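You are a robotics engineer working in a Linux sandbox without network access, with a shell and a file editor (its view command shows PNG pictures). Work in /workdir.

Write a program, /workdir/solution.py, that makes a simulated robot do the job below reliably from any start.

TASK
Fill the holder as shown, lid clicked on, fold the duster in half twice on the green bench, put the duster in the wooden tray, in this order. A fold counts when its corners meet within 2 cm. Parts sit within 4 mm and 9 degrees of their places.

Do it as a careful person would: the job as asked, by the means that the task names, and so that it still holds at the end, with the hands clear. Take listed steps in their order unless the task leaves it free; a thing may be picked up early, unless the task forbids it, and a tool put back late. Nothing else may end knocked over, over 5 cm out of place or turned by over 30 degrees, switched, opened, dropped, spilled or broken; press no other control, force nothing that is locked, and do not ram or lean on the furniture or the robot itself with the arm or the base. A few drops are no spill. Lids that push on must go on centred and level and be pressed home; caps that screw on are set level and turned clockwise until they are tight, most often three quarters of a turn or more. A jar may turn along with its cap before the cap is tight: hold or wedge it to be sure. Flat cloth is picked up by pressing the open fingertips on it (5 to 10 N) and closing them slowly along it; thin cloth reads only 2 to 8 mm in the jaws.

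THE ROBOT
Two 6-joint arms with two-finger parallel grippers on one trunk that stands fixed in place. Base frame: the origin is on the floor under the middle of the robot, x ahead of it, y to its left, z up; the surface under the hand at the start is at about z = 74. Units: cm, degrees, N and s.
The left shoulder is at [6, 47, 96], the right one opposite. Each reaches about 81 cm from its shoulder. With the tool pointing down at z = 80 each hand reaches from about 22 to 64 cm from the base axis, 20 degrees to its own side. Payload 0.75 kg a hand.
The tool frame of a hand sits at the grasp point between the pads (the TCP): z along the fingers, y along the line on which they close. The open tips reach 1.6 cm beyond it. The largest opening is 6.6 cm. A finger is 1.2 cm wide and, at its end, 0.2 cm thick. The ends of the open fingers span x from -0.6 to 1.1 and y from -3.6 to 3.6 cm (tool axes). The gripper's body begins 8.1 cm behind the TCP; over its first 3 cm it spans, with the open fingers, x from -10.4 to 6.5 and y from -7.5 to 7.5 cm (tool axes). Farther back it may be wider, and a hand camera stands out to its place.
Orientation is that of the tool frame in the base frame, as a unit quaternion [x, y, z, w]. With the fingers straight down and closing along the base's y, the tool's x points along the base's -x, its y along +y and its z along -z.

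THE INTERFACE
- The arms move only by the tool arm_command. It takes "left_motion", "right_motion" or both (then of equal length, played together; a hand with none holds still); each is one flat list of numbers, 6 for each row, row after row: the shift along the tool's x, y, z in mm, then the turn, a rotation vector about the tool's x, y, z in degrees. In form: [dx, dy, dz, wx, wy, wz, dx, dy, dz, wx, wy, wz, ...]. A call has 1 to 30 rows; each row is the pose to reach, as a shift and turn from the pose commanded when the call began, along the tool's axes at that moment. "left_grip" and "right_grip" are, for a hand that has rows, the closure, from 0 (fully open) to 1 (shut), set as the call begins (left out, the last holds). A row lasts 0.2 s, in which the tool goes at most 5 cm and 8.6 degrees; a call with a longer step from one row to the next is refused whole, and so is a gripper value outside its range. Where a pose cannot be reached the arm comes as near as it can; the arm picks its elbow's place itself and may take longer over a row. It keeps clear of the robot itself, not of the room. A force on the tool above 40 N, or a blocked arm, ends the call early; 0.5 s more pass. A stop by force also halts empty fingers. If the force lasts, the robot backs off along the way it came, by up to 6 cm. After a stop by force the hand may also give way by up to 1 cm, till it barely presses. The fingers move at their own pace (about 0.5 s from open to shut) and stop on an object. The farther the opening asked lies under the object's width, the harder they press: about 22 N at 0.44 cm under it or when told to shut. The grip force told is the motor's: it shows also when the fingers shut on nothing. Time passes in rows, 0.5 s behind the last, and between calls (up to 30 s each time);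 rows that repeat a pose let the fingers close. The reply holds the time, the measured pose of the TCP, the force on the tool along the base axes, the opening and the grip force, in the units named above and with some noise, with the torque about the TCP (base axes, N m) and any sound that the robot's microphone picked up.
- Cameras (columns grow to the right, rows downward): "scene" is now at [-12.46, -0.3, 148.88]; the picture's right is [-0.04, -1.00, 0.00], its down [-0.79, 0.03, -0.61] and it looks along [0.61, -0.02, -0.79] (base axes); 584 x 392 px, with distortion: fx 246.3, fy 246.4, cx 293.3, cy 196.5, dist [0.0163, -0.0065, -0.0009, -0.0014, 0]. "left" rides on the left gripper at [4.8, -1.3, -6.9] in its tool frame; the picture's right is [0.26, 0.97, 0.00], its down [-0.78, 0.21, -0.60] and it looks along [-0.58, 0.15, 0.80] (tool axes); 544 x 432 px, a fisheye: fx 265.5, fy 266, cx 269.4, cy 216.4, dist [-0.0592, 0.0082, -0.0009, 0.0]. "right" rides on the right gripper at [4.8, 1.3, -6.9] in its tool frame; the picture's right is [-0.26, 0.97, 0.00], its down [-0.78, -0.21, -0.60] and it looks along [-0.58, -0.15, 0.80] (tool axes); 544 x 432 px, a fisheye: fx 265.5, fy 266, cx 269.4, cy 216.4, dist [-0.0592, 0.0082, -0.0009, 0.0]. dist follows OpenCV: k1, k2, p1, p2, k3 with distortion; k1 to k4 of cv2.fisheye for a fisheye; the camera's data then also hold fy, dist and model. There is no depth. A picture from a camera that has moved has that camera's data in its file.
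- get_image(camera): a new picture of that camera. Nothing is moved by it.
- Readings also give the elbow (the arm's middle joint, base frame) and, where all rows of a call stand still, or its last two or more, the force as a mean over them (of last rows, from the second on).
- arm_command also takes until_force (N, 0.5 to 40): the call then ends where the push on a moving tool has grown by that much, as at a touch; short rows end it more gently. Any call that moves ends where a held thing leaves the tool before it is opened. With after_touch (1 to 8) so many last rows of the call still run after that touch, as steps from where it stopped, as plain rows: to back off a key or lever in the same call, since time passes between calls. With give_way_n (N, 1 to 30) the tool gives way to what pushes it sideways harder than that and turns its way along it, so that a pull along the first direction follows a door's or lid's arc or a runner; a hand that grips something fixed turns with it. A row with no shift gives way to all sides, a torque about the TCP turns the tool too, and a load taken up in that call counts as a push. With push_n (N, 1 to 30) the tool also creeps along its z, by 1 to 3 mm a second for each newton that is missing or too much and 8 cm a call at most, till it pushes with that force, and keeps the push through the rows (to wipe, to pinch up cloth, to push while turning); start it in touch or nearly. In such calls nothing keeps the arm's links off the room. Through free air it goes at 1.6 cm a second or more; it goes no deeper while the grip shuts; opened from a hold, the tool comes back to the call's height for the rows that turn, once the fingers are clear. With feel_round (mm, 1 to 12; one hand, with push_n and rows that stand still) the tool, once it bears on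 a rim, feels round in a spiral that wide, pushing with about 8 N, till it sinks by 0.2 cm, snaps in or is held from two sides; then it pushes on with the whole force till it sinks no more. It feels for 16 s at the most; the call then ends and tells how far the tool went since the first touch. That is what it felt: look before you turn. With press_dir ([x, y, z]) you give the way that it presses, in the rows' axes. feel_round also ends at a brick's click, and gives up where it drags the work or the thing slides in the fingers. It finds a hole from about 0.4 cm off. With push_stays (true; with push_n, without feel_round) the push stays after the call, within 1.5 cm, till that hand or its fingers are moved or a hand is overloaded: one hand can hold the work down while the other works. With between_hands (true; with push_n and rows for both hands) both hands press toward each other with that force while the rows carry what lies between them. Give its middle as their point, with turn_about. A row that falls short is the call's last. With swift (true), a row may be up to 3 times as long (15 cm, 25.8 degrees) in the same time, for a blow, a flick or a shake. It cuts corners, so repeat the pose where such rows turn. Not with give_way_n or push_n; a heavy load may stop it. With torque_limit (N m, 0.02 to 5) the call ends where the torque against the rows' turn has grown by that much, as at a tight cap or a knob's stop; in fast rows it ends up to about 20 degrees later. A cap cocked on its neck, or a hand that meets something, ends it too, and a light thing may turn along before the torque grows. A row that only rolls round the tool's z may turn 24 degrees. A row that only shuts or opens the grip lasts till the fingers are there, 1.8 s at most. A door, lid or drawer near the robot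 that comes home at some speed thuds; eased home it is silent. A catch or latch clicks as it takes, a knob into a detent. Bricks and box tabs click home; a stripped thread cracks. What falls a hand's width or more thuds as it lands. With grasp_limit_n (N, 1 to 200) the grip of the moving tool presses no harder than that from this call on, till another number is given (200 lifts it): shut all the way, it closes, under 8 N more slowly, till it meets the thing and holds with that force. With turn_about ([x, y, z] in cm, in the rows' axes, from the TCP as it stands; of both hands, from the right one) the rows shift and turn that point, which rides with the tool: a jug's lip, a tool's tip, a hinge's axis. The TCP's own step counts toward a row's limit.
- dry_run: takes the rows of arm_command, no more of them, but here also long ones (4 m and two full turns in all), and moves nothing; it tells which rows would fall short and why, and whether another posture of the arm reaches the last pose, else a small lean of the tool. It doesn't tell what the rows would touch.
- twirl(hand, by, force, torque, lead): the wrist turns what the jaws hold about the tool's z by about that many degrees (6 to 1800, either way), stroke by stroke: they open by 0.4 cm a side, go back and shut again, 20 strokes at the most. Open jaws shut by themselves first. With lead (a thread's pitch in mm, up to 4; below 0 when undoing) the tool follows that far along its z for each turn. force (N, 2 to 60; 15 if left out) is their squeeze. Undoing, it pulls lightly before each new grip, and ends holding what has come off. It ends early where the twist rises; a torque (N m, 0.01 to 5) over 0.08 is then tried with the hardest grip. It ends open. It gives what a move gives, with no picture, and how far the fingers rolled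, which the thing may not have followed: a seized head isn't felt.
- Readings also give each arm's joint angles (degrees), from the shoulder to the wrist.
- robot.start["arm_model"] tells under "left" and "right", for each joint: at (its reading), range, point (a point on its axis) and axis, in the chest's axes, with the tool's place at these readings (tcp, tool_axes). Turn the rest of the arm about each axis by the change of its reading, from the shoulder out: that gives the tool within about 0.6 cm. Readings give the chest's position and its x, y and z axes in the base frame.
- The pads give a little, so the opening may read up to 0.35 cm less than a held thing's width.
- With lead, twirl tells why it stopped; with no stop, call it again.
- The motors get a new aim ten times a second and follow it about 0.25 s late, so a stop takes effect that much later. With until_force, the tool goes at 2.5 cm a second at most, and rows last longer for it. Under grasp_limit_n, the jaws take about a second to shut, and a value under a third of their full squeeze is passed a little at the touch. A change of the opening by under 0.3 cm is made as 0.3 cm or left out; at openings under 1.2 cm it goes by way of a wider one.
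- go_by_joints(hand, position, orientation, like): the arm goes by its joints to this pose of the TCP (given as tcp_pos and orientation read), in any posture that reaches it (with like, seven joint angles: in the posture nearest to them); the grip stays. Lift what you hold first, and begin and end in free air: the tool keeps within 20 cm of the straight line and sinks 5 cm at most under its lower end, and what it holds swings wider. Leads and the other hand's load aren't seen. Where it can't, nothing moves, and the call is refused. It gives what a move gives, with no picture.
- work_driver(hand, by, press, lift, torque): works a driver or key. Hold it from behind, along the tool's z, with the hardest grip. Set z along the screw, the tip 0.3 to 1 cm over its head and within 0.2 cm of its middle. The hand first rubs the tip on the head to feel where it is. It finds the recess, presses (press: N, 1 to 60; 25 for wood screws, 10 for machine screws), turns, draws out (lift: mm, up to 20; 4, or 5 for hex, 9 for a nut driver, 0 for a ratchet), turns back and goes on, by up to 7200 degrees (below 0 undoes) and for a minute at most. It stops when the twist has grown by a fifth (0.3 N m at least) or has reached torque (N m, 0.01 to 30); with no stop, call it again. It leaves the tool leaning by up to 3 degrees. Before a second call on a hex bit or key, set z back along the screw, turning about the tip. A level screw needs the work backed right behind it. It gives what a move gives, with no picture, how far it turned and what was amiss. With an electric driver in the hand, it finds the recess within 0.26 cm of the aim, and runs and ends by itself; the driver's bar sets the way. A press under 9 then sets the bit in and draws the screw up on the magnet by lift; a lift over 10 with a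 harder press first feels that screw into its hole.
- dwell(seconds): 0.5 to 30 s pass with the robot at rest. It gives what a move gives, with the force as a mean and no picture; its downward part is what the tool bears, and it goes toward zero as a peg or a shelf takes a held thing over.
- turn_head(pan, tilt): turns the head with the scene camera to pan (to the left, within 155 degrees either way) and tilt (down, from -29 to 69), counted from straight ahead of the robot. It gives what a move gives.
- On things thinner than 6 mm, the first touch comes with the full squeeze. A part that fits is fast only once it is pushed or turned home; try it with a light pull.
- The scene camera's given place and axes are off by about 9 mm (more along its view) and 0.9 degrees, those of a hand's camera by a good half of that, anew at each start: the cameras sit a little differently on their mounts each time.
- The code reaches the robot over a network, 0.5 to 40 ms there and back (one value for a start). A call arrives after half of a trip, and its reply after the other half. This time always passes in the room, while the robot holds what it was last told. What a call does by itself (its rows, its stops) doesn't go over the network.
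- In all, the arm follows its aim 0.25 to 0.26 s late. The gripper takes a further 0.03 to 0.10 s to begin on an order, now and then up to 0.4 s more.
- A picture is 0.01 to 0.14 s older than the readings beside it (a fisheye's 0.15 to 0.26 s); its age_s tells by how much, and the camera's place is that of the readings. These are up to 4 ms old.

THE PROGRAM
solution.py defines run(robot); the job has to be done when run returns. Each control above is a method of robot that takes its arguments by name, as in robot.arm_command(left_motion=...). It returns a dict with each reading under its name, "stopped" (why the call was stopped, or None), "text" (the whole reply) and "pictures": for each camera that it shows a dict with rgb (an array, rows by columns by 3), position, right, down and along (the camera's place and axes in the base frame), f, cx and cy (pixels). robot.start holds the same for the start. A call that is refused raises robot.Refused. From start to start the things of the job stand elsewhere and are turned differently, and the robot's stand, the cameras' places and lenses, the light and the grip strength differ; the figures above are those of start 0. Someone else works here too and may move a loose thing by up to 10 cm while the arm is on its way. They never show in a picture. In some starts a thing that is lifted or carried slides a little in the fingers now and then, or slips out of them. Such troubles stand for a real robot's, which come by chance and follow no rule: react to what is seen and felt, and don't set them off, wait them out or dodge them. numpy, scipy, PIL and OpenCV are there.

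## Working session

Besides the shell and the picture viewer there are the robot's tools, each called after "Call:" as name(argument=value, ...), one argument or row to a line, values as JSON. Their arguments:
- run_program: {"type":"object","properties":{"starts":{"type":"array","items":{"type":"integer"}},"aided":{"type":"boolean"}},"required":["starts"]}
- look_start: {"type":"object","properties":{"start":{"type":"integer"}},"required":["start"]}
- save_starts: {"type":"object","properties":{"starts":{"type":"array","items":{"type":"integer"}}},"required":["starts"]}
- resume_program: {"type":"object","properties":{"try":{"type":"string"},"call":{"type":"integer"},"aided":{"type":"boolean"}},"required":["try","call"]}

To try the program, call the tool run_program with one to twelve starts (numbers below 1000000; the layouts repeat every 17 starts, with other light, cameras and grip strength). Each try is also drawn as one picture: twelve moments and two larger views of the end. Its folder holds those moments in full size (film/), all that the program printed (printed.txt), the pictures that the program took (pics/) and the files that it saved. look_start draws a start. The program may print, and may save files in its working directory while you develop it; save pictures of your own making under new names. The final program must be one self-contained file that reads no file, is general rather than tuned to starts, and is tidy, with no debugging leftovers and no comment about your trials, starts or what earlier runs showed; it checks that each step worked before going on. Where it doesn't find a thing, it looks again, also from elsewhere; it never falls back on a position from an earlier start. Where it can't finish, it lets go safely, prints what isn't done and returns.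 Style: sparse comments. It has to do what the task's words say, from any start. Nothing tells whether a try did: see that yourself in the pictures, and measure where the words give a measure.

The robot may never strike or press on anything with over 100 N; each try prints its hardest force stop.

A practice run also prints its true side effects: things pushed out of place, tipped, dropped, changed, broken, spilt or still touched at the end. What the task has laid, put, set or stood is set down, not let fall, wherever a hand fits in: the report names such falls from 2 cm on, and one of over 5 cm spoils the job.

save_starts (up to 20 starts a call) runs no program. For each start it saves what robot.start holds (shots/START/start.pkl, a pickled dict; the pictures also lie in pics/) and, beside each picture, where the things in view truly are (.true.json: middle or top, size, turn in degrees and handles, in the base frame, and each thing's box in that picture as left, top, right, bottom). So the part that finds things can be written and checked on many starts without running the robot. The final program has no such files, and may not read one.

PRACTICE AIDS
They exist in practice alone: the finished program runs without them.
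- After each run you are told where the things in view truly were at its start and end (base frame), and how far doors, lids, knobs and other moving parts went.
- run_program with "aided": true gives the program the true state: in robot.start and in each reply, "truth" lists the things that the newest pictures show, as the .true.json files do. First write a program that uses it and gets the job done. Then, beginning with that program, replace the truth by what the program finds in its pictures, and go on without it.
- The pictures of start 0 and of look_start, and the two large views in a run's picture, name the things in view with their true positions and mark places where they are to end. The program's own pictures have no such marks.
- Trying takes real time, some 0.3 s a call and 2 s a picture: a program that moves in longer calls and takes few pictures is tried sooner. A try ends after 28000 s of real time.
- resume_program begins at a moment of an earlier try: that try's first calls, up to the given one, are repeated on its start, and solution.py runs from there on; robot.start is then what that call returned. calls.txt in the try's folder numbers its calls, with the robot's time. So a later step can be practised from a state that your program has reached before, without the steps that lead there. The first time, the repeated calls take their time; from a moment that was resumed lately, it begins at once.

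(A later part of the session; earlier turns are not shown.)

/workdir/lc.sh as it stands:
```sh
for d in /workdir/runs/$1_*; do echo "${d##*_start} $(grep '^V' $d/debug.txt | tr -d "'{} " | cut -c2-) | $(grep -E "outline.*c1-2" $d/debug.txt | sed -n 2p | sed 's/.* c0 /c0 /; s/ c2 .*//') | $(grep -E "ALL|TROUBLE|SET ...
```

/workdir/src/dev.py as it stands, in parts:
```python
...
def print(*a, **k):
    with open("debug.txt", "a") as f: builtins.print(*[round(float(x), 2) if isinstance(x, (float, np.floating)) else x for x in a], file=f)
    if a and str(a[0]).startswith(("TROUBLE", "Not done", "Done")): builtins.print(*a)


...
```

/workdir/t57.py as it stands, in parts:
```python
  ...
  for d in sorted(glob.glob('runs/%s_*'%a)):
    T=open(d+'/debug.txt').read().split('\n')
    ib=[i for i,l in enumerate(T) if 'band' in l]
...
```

```bash
cd /workdir && sh lc.sh 118; grep -H "heel" runs/118_*/debug.txt | sed 's/runs.//; s/debug.txt//'; python t57.py 118; cat t57.py
```

```text
0 gap:0.08 | c0 -0.3 0.7 c1-2 -0.1 0.7 | inside 17.21 [-2.73  1.19] -24.24|TROUBLE the folded duster lies where the hand can't draw it into the tray|
12 gap:0.08 | c0 -0.5 0.9 c1-2 -0.3 0.7 | x 0.6 -0.1 -0.9 y 1.0 0 0 ALL 1.8|x 0.4 1.3 -0.1 y 1.0 -0.5 -0.4 ALL 1.7|inside 10.32 [0.21 1.2 ] -4.2|
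13 gap:0.21 | c0 -0.2 0.8 c1-2 -0.1 0.8 | x -0.1 -0.9 -0.4 y -0.2 -1.1 0.7 ALL 1.9|x 0 -0.1 -0.1 y 0.3 -2.2 -0.3 ALL 2.5|inside 9.62 [-0.33 -0.38] 4.54|
2 gap:0.21 | c0 -34.2 0.1 c1-2 -34.1 0 |  SETBACK the left hand can't reach [58.   7.  77.7]| SETBACK the left hand can't reach [57.1  5.6 76.8]| SETBACK the left hand can't reach [57.1  5.6 76.8]| SETBACK the left hand can't reach [56.7  5.6 75.8]| SETBACK the left hand can't reach [57.4  5.6 76.8]| SETBACK the left hand can't reach [56.9  5.6 76.8]| SETBACK the left hand can't reach [57.   5.6 76.8]| SETBACK the left hand can't reach [57.6  5.6 76.8]| SETBACK the left hand can't reach [56.9  5.5 76.8]| SETBACK the left hand can't reach [57.4  5.6 76.8]|TROUBLE the duster can't be picked up|
3 gap:0.08 | c0 -0.3 0.7 c1-2 -0.2 0.7 | x 1.3 1.4 -0.2 y 1.0 0.4 0 ALL 1.8|x 1.3 1.7 0 y 1.2 0.2 -0.2 ALL 2.0|inside 10.36 [-1.14 -1.46] 6.32|
34 gap:0.35 | c0 -0.4 0.8 c1-2 0 0.7 | x 0.1 -1.0 -0.5 y 0.7 -0.5 0.9 ALL 1.7|x 0 0.2 0.1 y 1.0 -1.4 0 ALL 2.5|inside 10.18 [-0.47  1.54] -3.15|
36 gap:0.08 | c0 -34.2 0.1 c1-2 -34.1 0 |  SETBACK the left hand can't reach [56.6  5.8 75.8]|x 0.5 4.6 3.5 y 1.1 3.6 2.7 ALL 5.8| SETBACK the folded duster is not in the hand|x 0.5 4.6 3.4 y 1.1 3.7 2.8 ALL 5.9| SETBACK the folded duster is not in the hand|x 0.4 4.3 3.2 y 1.1 3.8 2.9 ALL 5.7|TROUBLE the duster does not lie inside the tray|
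38 gap:0.35 | c0 -0.3 0.6 c1-2 0.1 0.5 | x 0.5 0.3 -0.1 y 1.1 -0.3 0.6 ALL 1.4|x 0.6 0.6 -0.2 y 0.8 -1.8 -0.1 ALL 2.6|inside 10.67 [-0.12  1.62] -9.6|
4 gap:0.21 | c0 -0.4 0.8 c1-2 -0.3 0.7 | x 0.2 0.1 -0.2 y 0.8 1.0 1.3 ALL 1.3|x 0.2 1.3 0 y 1.0 0.9 0.8 ALL 1.6|inside 8.51 [-0.49  0.26] -2.11|
42 gap:0.21 | c0 -0.4 0.7 c1-2 -0.2 0.6 | x 0.1 0.2 -0.2 y 1.2 -0.8 -0.7 ALL 2.0|x 0.1 -0.1 0 y 1.2 -0.7 -0.6 ALL 1.9|inside 9.9 [ 0.28 -0.61] 7.05|
8 gap:0.35 | c0 -0.3 0.8 c1-2 -0.1 0.6 | x 0.2 -0.3 0 y 0.4 -1.1 0.1 ALL 1.6|x 0.3 -0.1 -0.1 y 0.3 -1.2 -0.3 ALL 1.5|inside 10.28 [ 0.56 -1.22] 4.93|
9 gap:0.35 | c0 -0.2 1.1 c1-2 -0.2 0.8 | x -1.6 1.3 0 y -1.9 -0.9 -0.8 ALL 3.1|x -1.7 1.9 0 y -1.9 -0.7 -0.9 z 0.5 0.3 0.1 ALL 3.8|inside 9.66 [-0.86  0.51] 4.16|
118_start0/:  heel [-1.75 -2.04] [-0.24 -0.16] 0.34
118_start12/:  heel [-1.36 -1.71] [0.05 0.05] 0.31
118_start13/:  heel [-1.16 -1.47] [0.5 0.5] 0.03
118_start3/:  heel [-1.49 -1.76] [0.05 0.05] 0.16
118_start34/:  heel [-1.09 -1.35] [0.5 0.5] 0.34
118_start36/:  heel [-1.63 -1.29] [0.39 0.31] 0.01
118_start38/:  heel [-1.04 -1.3 ] [0.55 0.55] 0.3
118_start4/:  heel [-1.21 -1.45] [0.31 0.39] 0.27
118_start42/:  heel [-1.03 -1.3 ] [0.4 0.4] 0.09
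118_start8/:  heel [-0.62 -1.06] [0.79 0.71] 0.1
118_start9/:  heel [-0.5  -0.79] [0.95 0.95] 0.08
118_0   ls -0.04 ptp 1.8 dx +0.06 tilt -0.13 F  8.6 | c3 -0.9 c2 +1.4 c0 -1.7 c1 +0.3 w 0.31 0.18 
118_12  ls -0.09 ptp 0.4 dx +0.02 tilt -0.12 F 10.0 | c3 -1.9 c2 +2.2 c0 -0.5 c1 +0.1 w 0.30 0.16 0.6 -0.1 -0.9 y 1.0 0 0 ALL 1.8
118_13  ls +0.19 ptp 0.1 dx +0.02 tilt +0.21 F  5.8 | c3 -1.6 c2 +2.4 c0 +0.2 c1 -0.1 w 0.53 0.59 -0.1 -0.9 -0.4 y -0.2 -1.1 0.7 ALL 1.9
118_3   ls +0.30 ptp 1.1 dx -0.05 tilt +0.18 F  9.1 | c3 -1.8 c2 +2.7 c0 -0.1 c1 -0.2 w 0.22 0.18 1.3 1.4 -0.2 y 1.0 0.4 0 ALL 1.8
118_34  ls +0.34 ptp 0.7 dx -0.02 tilt +0.05 F  7.6 | c3 -1.6 c2 +2.4 c0 -0.4 c1 -0.2 w 0.76 0.18 0.1 -1.0 -0.5 y 0.7 -0.5 0.9 ALL 1.7
118_36  ls -1.30 ptp 4.1 dx -0.09 tilt +0.10 F  6.9 | c3 -1.6 c2 +2.4 c0 +0.2 c1 +0.0 w 0.73 0.20 0.5 4.6 3.5 y 1.1 3.6 2.7 ALL 5.8
118_38  ls +0.36 ptp 1.0 dx -0.04 tilt -0.02 F  7.7 | c3 -2.0 c2 +2.3 c0 +0.2 c1 -0.4 w 0.26 0.18 0.5 0.3 -0.1 y 1.1 -0.3 0.6 ALL 1.4
118_4   ls +0.13 ptp 0.9 dx -0.03 tilt -0.11 F  7.6 | c3 -1.9 c2 +2.3 c0 +0.0 c1 -0.1 w 0.35 0.30 0.2 0.1 -0.2 y 0.8 1.0 1.3 ALL 1.3
118_42  ls +0.77 ptp 0.3 dx -0.04 tilt +0.16 F  5.1 | c3 -1.7 c2 +2.6 c0 +0.0 c1 -0.3 w 0.30 0.21 0.1 0.2 -0.2 y 1.2 -0.8 -0.7 ALL 2.0
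118_8   ls +0.48 ptp 0.2 dx -0.07 tilt -0.12 F  6.4 | c3 -1.8 c2 +2.2 c0 -0.2 c1 -0.1 w 0.23 0.17 0.2 -0.3 0 y 0.4 -1.1 0.1 ALL 1.6
118_9   ls +0.11 ptp 0.2 dx -0.15 tilt +0.03 F  8.6 | c3 -1.7 c2 +2.3 c0 +0.1 c1 +0.2 w 0.22 0.18 -1.6 1.3 0 y -1.9 -0.9 -0.8 ALL 3.1
import sys,glob,re,numpy as np,pickle
for a in sys.argv[1:]:
  for d in sorted(glob.glob('runs/%s_*'%a)):
    T=open(d+'/debug.txt').read().split('\n')
    ib=[i for i,l in enumerate(T) if 'band' in l]
    if not ib: continue
    i=ib[0]
    num=lambda l:[float(x) for x in re.findall(r'-?\d+\.?\d*',l)]
    rl,rr=num(T[i-2]),num(T[i-1]); band=num(T[i])
    bears=[num(l) for l in T[i+1:i+6] if 'bear' in l]
    o=[l for l in T[:i] if 'outline' in l][-1]; o=num(o.split('c3')[1].replace('c0','').replace('c1-2','').replace('c2',''))
    p=[l for l in T[i:] if 'pinched' in l]
    if len(bears)<2 or not p: continue
    p=num(p[0].split('c3')[1].replace('c0','').replace('c1-2','').replace('c2',''))
    res=[l for l in T if 'outline' in l and 'ALL' in l]
    mid=o[1]+o[7]/2
    print(d[5:].replace('_start','_').ljust(7),'ls %+.2f'%(rl[1]+bears[0][2]-mid),'ptp %.1f'%rl[3],'dx %+.2f'%bears[0][1],'tilt %+.2f F %4.1f'%(bears[0][4],bears[0][7]),'| c3 %+.1f c2 %+.1f c0 %+.1f c1 %+.1f'%(p[1]-o[1],p[1]+p[7]-o[1]-o[7],p[3]-o[3],p[5]-o[5]),'w %.2f %.2f'%(p[8],p[9]),re.sub('.* x ','',res[0]) if res else '')
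```

```bash
cd /workdir && cat runs/118_start4/debug.txt; cat show.py; cat t55.py; ls runs/118_start4/pics | tr '\n' ' '
```

```text
V {'gap': 0.21}
4 outline area 1174 ext 34.2 33.5 c3 60.7 10.7 c0 -34.0 1.7 c1-2 -34.2 1.5 c2 -0.8 -34.2
plan [0. 0. 0.] [30.85 -5.5  74.  ] [(-92, 0), (88, 0)]
  rim [44.01 10.88] ends 2 0.01
  rim [ 42.97 -23.24] ends 2 0.12
   bear 0 [0.02 0.11 0.19] tilt 0.17 F [ 1.19  0.37 10.16]
   bear 0 [-0.1  -0.18  0.09] tilt 0.22 F [ 0.59 -0.3   6.16]
21 pinched c3 58.4 10.9 c0 -29.7 1.3 c1-2 -30 1.3 c2 -0.6 -34.4 w 0.22 0.76
25 hanging c3 21.7 11.9 c0 -1.2 0.9 c1-2 -0.6 0.8 c2 -0.6 -34.3 w 0.22 0.19
33 outline area 611 ext 17.2 34.3 c3 30.3 12.4 c0 -0.4 0.8 c1-2 -0.3 0.7 c2 -1.0 -34.3
plan [0. 0. 0.] [29.8 -8.  74. ] [(0, 25), (0, 0)]
  rim [29.   -4.62] ends 2 0.87
  rim [46.13 -4.89] ends 2 0.14
  band [0.15 0.1 ] [1.36 1.59]
   bear 0 [-0.03 -0.    0.38] tilt -0.11 F [-0.97  0.76  7.59]
   bear 0 [-0.05 -0.04  0.13] tilt -0.11 F [-1.28 -1.24  7.9 ]
  heel [-1.21 -1.45] [0.31 0.39] 0.27
55 pinched c3 30 10.5 c0 -0.1 0.8 c1-2 -0.2 0.6 c2 -0.8 -30.1 w 0.35 0.3
  lifted 0.0
60 hanging c3 22.2 -1.2 x 0.8 -2.2 -1.4 y 0.6 -0.9 -0.5 z 0.2 0.5 0 ALL 3.4 w 0.35 0.19
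68 outline area 317 ext 17.6 16.4 c3 29.0 -2.0 x 0.2 0.1 -0.2 y 0.8 1.0 1.3 ALL 1.3
inside 38.19 [-17.82  30.37] 5.3
tow [37.56 -8.56 74.  ] 8.31 [(91, 18)] 28.0
85 gripped c3 28.6 -2.1 x 0.2 0.1 -0.2 y 0.8 1.1 1.3 ALL 1.3 w 3.35 0.19
88 towed c3 62.0 -30.1 x 0.2 1.5 0 y 1.0 0.9 0.8 ALL 1.7
95 outline area 276 ext 15.1 15.9 c3 62.0 -30.1 x 0.2 1.3 0 y 1.0 0.9 0.8 ALL 1.6
inside 8.51 [-0.49  0.26] -2.11
time 320.33
import sys,pickle,cv2,numpy as np
# show.py rundir cols scale n1 n2 ...  (call numbers of get_image; ranges a-b; optional camera filter cam=left)
d=sys.argv[1];cols=int(sys.argv[2]);sc=float(sys.argv[3]);L=pickle.load(open(d+'/log.pkl','rb'))['log']
ns=[];cam=None
for a in sys.argv[4:]:
    if a.startswith('cam='): cam=a[4:].split(',')
    elif '-' in a: x,y=a.split('-');ns+=range(int(x),min(int(y),len(L))+1)
    else: ns.append(int(a))
o=[]
for n in ns:
    for c,p in L[n-1][2].get('pictures',{}).items():
        if cam and c not in cam: continue
        im=p['rgb'][:,:,::-1]
        if c=='scene': im=cv2.resize(im[80:296,130:402],None,fx=2,fy=2,interpolation=2)
        im=cv2.resize(im,None,fx=sc,fy=sc,interpolation=3 if sc<1 else 2);cv2.putText(im,f'{n} {c}',(3,14),0,.5,(255,255,0),1);o.append(im)
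while len(o)%cols:o.append(o[0]*0)
cv2.imwrite('pics/a.png',np.vstack([np.hstack(o[i:i+cols]) for i in range(0,len(o),cols)]))
import cv2, numpy as np, pickle, sys, re
# rows: look, pinched, lifted (left camera) for fold 2
o=[]
for r in sys.argv[1:]:
    a,b=r.split('_'); d='runs/%s_start%s'%(a,b)
    T=open(d+'/debug.txt').read().split('\n')
    n=[int(l.split()[0]) for l in T if ' pinched ' in l][1]
    res=[l for l in T if 'outline' in l and 'ALL' in l]
    L=pickle.load(open(d+'/log.pkl','rb'))['log']
    ks=[k for k in range(len(L)) if 'left' in L[k][2].get('pictures',{})]
    i=max(j for j,k in enumerate(ks) if k<n)
    for k in ks[i-1:i+2]:
        im=np.ascontiguousarray(L[k][2]['pictures']['left']['rgb'][90:330,30:510,::-1])
        im=np.clip(255*(im/255.)**0.6,0,255).astype(np.uint8)
        cv2.putText(im,r+' '+(re.sub('.* x ','',res[0]) if res else ''),(3,14),0,.42,(255,0,0),1); o.append(im)
cv2.imwrite('pics/a.png',np.vstack([np.hstack(o[i:i+3]) for i in range(0,len(o),3)]))
000_left.json 000_left.png 000_right.json 000_right.png 000_scene.json 000_scene.png 005_scene.json 005_scene.png 012_left.json 012_left.png 013_right.json 013_right.png 015_scene.json 015_scene.png 026_scene.json 026_scene.png 031_scene.json 031_scene.png 042_scene.json 042_scene.png 050_left.json 050_left.png 051_right.json 051_right.png 056_scene.json 056_scene.png 065_left.json 065_left.png 068_left.json 068_left.png 069_right.json 069_right.png 071_left.json 071_left.png 075_scene.json 075_scene.png 086_scene.json 086_scene.png 089_right.json 089_right.png 093_scene.json 093_scene.png 105_right.json 105_right.png 109_right.json 109_right.png 117_scene.json 117_scene.png 
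```

```bash
cd /workdir && head -40 runs/118_start2/debug.txt; echo ......; cat runs/118_start36/debug.txt
```

```text
V {'gap': 0.21}
4 outline area 1165 ext 33.9 33.6 c3 73.1 8.0 c0 -34.2 0.1 c1-2 -34.1 0 c2 0.5 -34.3
plan [0. 0. 0.] [31.6 -5.5 74. ] [(-88, 32), (92, 0)]
  rim [58.    7.37] ends 2 11.24
  rim [ 56.84 -26.87] ends 2 0.23
  SETBACK the left hand can't reach [58.   7.  77.7]
15 outline area 1166 ext 34.0 33.8 c3 73.1 8.0 c0 -34.2 0.1 c1-2 -34.1 0 c2 0.5 -34.3
plan [0. 0. 0.] [31.6 -5.5 74. ] [(-88, 32), (92, 0)]
  rim [57.09  7.37] ends 2 22.22
  rim [ 56.91 -26.75] ends 2 0.2
  SETBACK the left hand can't reach [57.1  5.6 76.8]
30 outline area 1166 ext 34.1 33.6 c3 73.1 8.0 c0 -34.2 0.1 c1-2 -34.1 0 c2 0.5 -34.3
plan [0. 0. 0.] [31.6 -5.5 74. ] [(-88, 32), (92, 0)]
  rim [57.02  7.37] ends 2 22.48
  rim [ 56.81 -26.75] ends 2 0.2
  SETBACK the left hand can't reach [57.1  5.6 76.8]
45 outline area 1166 ext 34.0 33.8 c3 73.1 8.0 c0 -34.2 0.1 c1-2 -34.1 0 c2 0.5 -34.3
plan [0. 0. 0.] [31.6 -5.5 74. ] [(-88, 32), (92, 0)]
  rim [56.62  7.36] ends 2 23.41
  rim [ 56.73 -26.87] ends 2 0.29
  SETBACK the left hand can't reach [56.7  5.6 75.8]
64 outline area 1164 ext 34.0 33.8 c3 72.9 8.1 c0 -34.0 0 c1-2 -34.2 0 c2 0.8 -34.4
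plan [0. 0. 0.] [31.6 -5.5 74. ] [(-88, 32), (92, 0)]
  rim [57.31  7.32] ends 2 22.9
  rim [ 57.08 -26.75] ends 2 0.28
  SETBACK the left hand can't reach [57.4  5.6 76.8]
79 outline area 1164 ext 34.0 33.8 c3 72.9 8.1 c0 -34.0 0 c1-2 -34.2 0 c2 0.8 -34.4
plan [0. 0. 0.] [31.6 -5.5 74. ] [(-88, 32), (92, 0)]
  rim [56.87  7.37] ends 2 21.78
  rim [ 56.92 -26.75] ends 2 0.21
  SETBACK the left hand can't reach [56.9  5.6 76.8]
94 outline area 1164 ext 34.0 33.6 c3 72.9 8.1 c0 -34.0 0 c1-2 -34.2 0 c2 0.8 -34.4
plan [0. 0. 0.] [31.6 -5.5 74. ] [(-88, 32), (92, 0)]
  rim [56.99  7.37] ends 2 22.41
  rim [ 56.81 -26.81] ends 2 0.44
  SETBACK the left hand can't reach [57.   5.6 76.8]
109 outline area 1164 ext 34.0 33.8 c3 72.9 8.1 c0 -34.0 0 c1-2 -34.2 0 c2 0.8 -34.4
plan [0. 0. 0.] [31.6 -5.5 74. ] [(-88, 32), (92, 0)]
  rim [57.53  7.36] ends 2 23.72
  rim [ 56.75 -26.87] ends 2 0.37
......
V {'gap': 0.08}
4 outline area 1202 ext 34.4 33.6 c3 73.1 8.0 c0 -34.2 0.1 c1-2 -34.1 0 c2 0.5 -34.3
plan [0. 0. 0.] [31.6 -5.5 74. ] [(-88, 32), (92, 0)]
  rim [56.54  7.5 ] ends 2 0.97
  rim [ 57.18 -26.75] ends 2 0.19
  SETBACK the left hand can't reach [56.6  5.8 75.8]
22 outline area 1203 ext 34.8 33.4 c3 73.1 8.0 c0 -34.2 0.1 c1-2 -34.1 0 c2 0.5 -34.3
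plan [-3.  0.  0.] [31.6 -5.5 74. ] [(-90, 25), (90, 0)]
   bear 0 [0.15 0.04 0.18] tilt 0.12 F [-1.23  1.66  6.02]
   bear 0 [ 0.05 -0.03  0.05] tilt -0.17 F [1.1  0.95 4.37]
42 outline area 1203 ext 34.8 33.5 c3 69.7 7.8 c0 -34.2 0.3 c1-2 -34.2 0.2 c2 0.4 -34.3
plan [0. 0. 0.] [31.6 -5.5 74. ] [(-88, 18), (92, 0)]
  rim [53.29  7.37] ends 2 1.12
  rim [ 53.65 -26.88] ends 2 0.42
   bear 1 [ 0.11 -0.03  0.34] tilt -0.1 F [-0.44  1.26  7.74]
   bear 0 [-0.06 -0.02  0.09] tilt -0.07 F [0.31 0.34 7.38]
58 pinched c3 67.6 7.8 c0 -30.1 0.2 c1-2 -29.8 0.2 c2 0.5 -34.4 w 0.73 0.2
62 hanging c3 25.8 11.4 c0 -0.1 0.9 c1-2 -1.0 0.4 c2 0.5 -33.8 w 0.2 0.2
70 outline area 623 ext 17.1 34.5 c3 30.7 11.4 c0 -0.3 0.8 c1-2 -0.1 0.6 c2 -0.1 -34.2
plan [0. 0. 0.] [30.9 -8.  74. ] [(1, 25), (1, 0)]
  rim [29.92 -7.05] ends 2 4.06
  rim [47.   -5.68] ends 2 0.71
  band [ 0.17 -0.09] [1.24 1.68]
   bear 0 [-0.09  0.05  0.11] tilt 0.1 F [-0.23 -0.51  6.88]
   bear 1 [-0.06 -0.14  0.03] tilt -0.12 F [-0.76 -0.53  5.85]
  heel [-1.63 -1.29] [0.39 0.31] 0.01
93 pinched c3 30.8 9.8 c0 0.2 1.0 c1-2 0 0.6 c2 -0.7 -30.2 w 0.73 0.2
  lifted 0.0
98 hanging c3 26.7 -2.6 x 1.0 -2.1 -1.7 y 0.4 2.8 2.2 z 0.5 4.6 3.5 ALL 5.8 w 0.23 0.2
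107 outline area 329 ext 16.9 16.5 c3 28.5 -2.5 x 0.5 4.6 3.5 y 1.1 3.6 2.7 ALL 5.8
inside 46.99 [-8.94 36.62] -7.28
tow [38.44 -9.56 74.  ] 8.44 [(92, 25)] 28.0
122 gripped c3 28.5 -2.5 x 0.5 4.6 3.4 y 1.1 3.6 2.7 ALL 5.8 w 3.33 0.0
  SETBACK the folded duster is not in the hand
129 outline area 326 ext 17.0 16.6 c3 28.6 -2.6 x 0.5 4.6 3.4 y 1.1 3.7 2.8 ALL 5.9
inside 46.79 [-7.78 36.81] -6.88
tow [38.5  -9.62 74.  ] 8.63 [(93, 25)] 28.0
146 gripped c3 28.6 -2.6 x 0.5 4.5 3.4 y 1.1 3.7 2.8 ALL 5.8 w 3.33 0.0
  SETBACK the folded duster is not in the hand
154 outline area 327 ext 17.3 16.4 c3 28.8 -2.7 x 0.4 4.3 3.2 y 1.1 3.8 2.9 ALL 5.7
TROUBLE the duster does not lie inside the tray
time 371.23
```

```bash
cd /workdir && python - <<'E'
import cv2,numpy as np
P=lambda r,n: cv2.imread('runs/118_start%s/pics/%s.png'%(r,n))
import glob
print(sorted(glob.glob('runs/118_start2/pics/*left.png'))[:3], sorted(glob.glob('runs/118_start36/pics/*left.png')))
a=[P(4,'050_left'),P(4,'065_left'),cv2.imread(sorted(glob.glob('runs/118_start2/pics/*left.png'))[1])]
L=sorted(glob.glob('runs/118_start36/pics/*left.png'))
b=[cv2.imread(L[1]),cv2.imread(L[3]),cv2.imread(L[4])]
cv2.imwrite('pics/a.png',np.vstack([np.hstack(a),np.hstack(b)]))
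E
```

```text
['runs/118_start2/pics/000_left.png', 'runs/118_start2/pics/012_left.png', 'runs/118_start2/pics/027_left.png'] ['runs/118_start36/pics/000_left.png', 'runs/118_start36/pics/012_left.png', 'runs/118_start36/pics/061_left.png', 'runs/118_start36/pics/096_left.png', 'runs/118_start36/pics/112_left.png', 'runs/118_start36/pics/114_left.png', 'runs/118_start36/pics/117_left.png']
```

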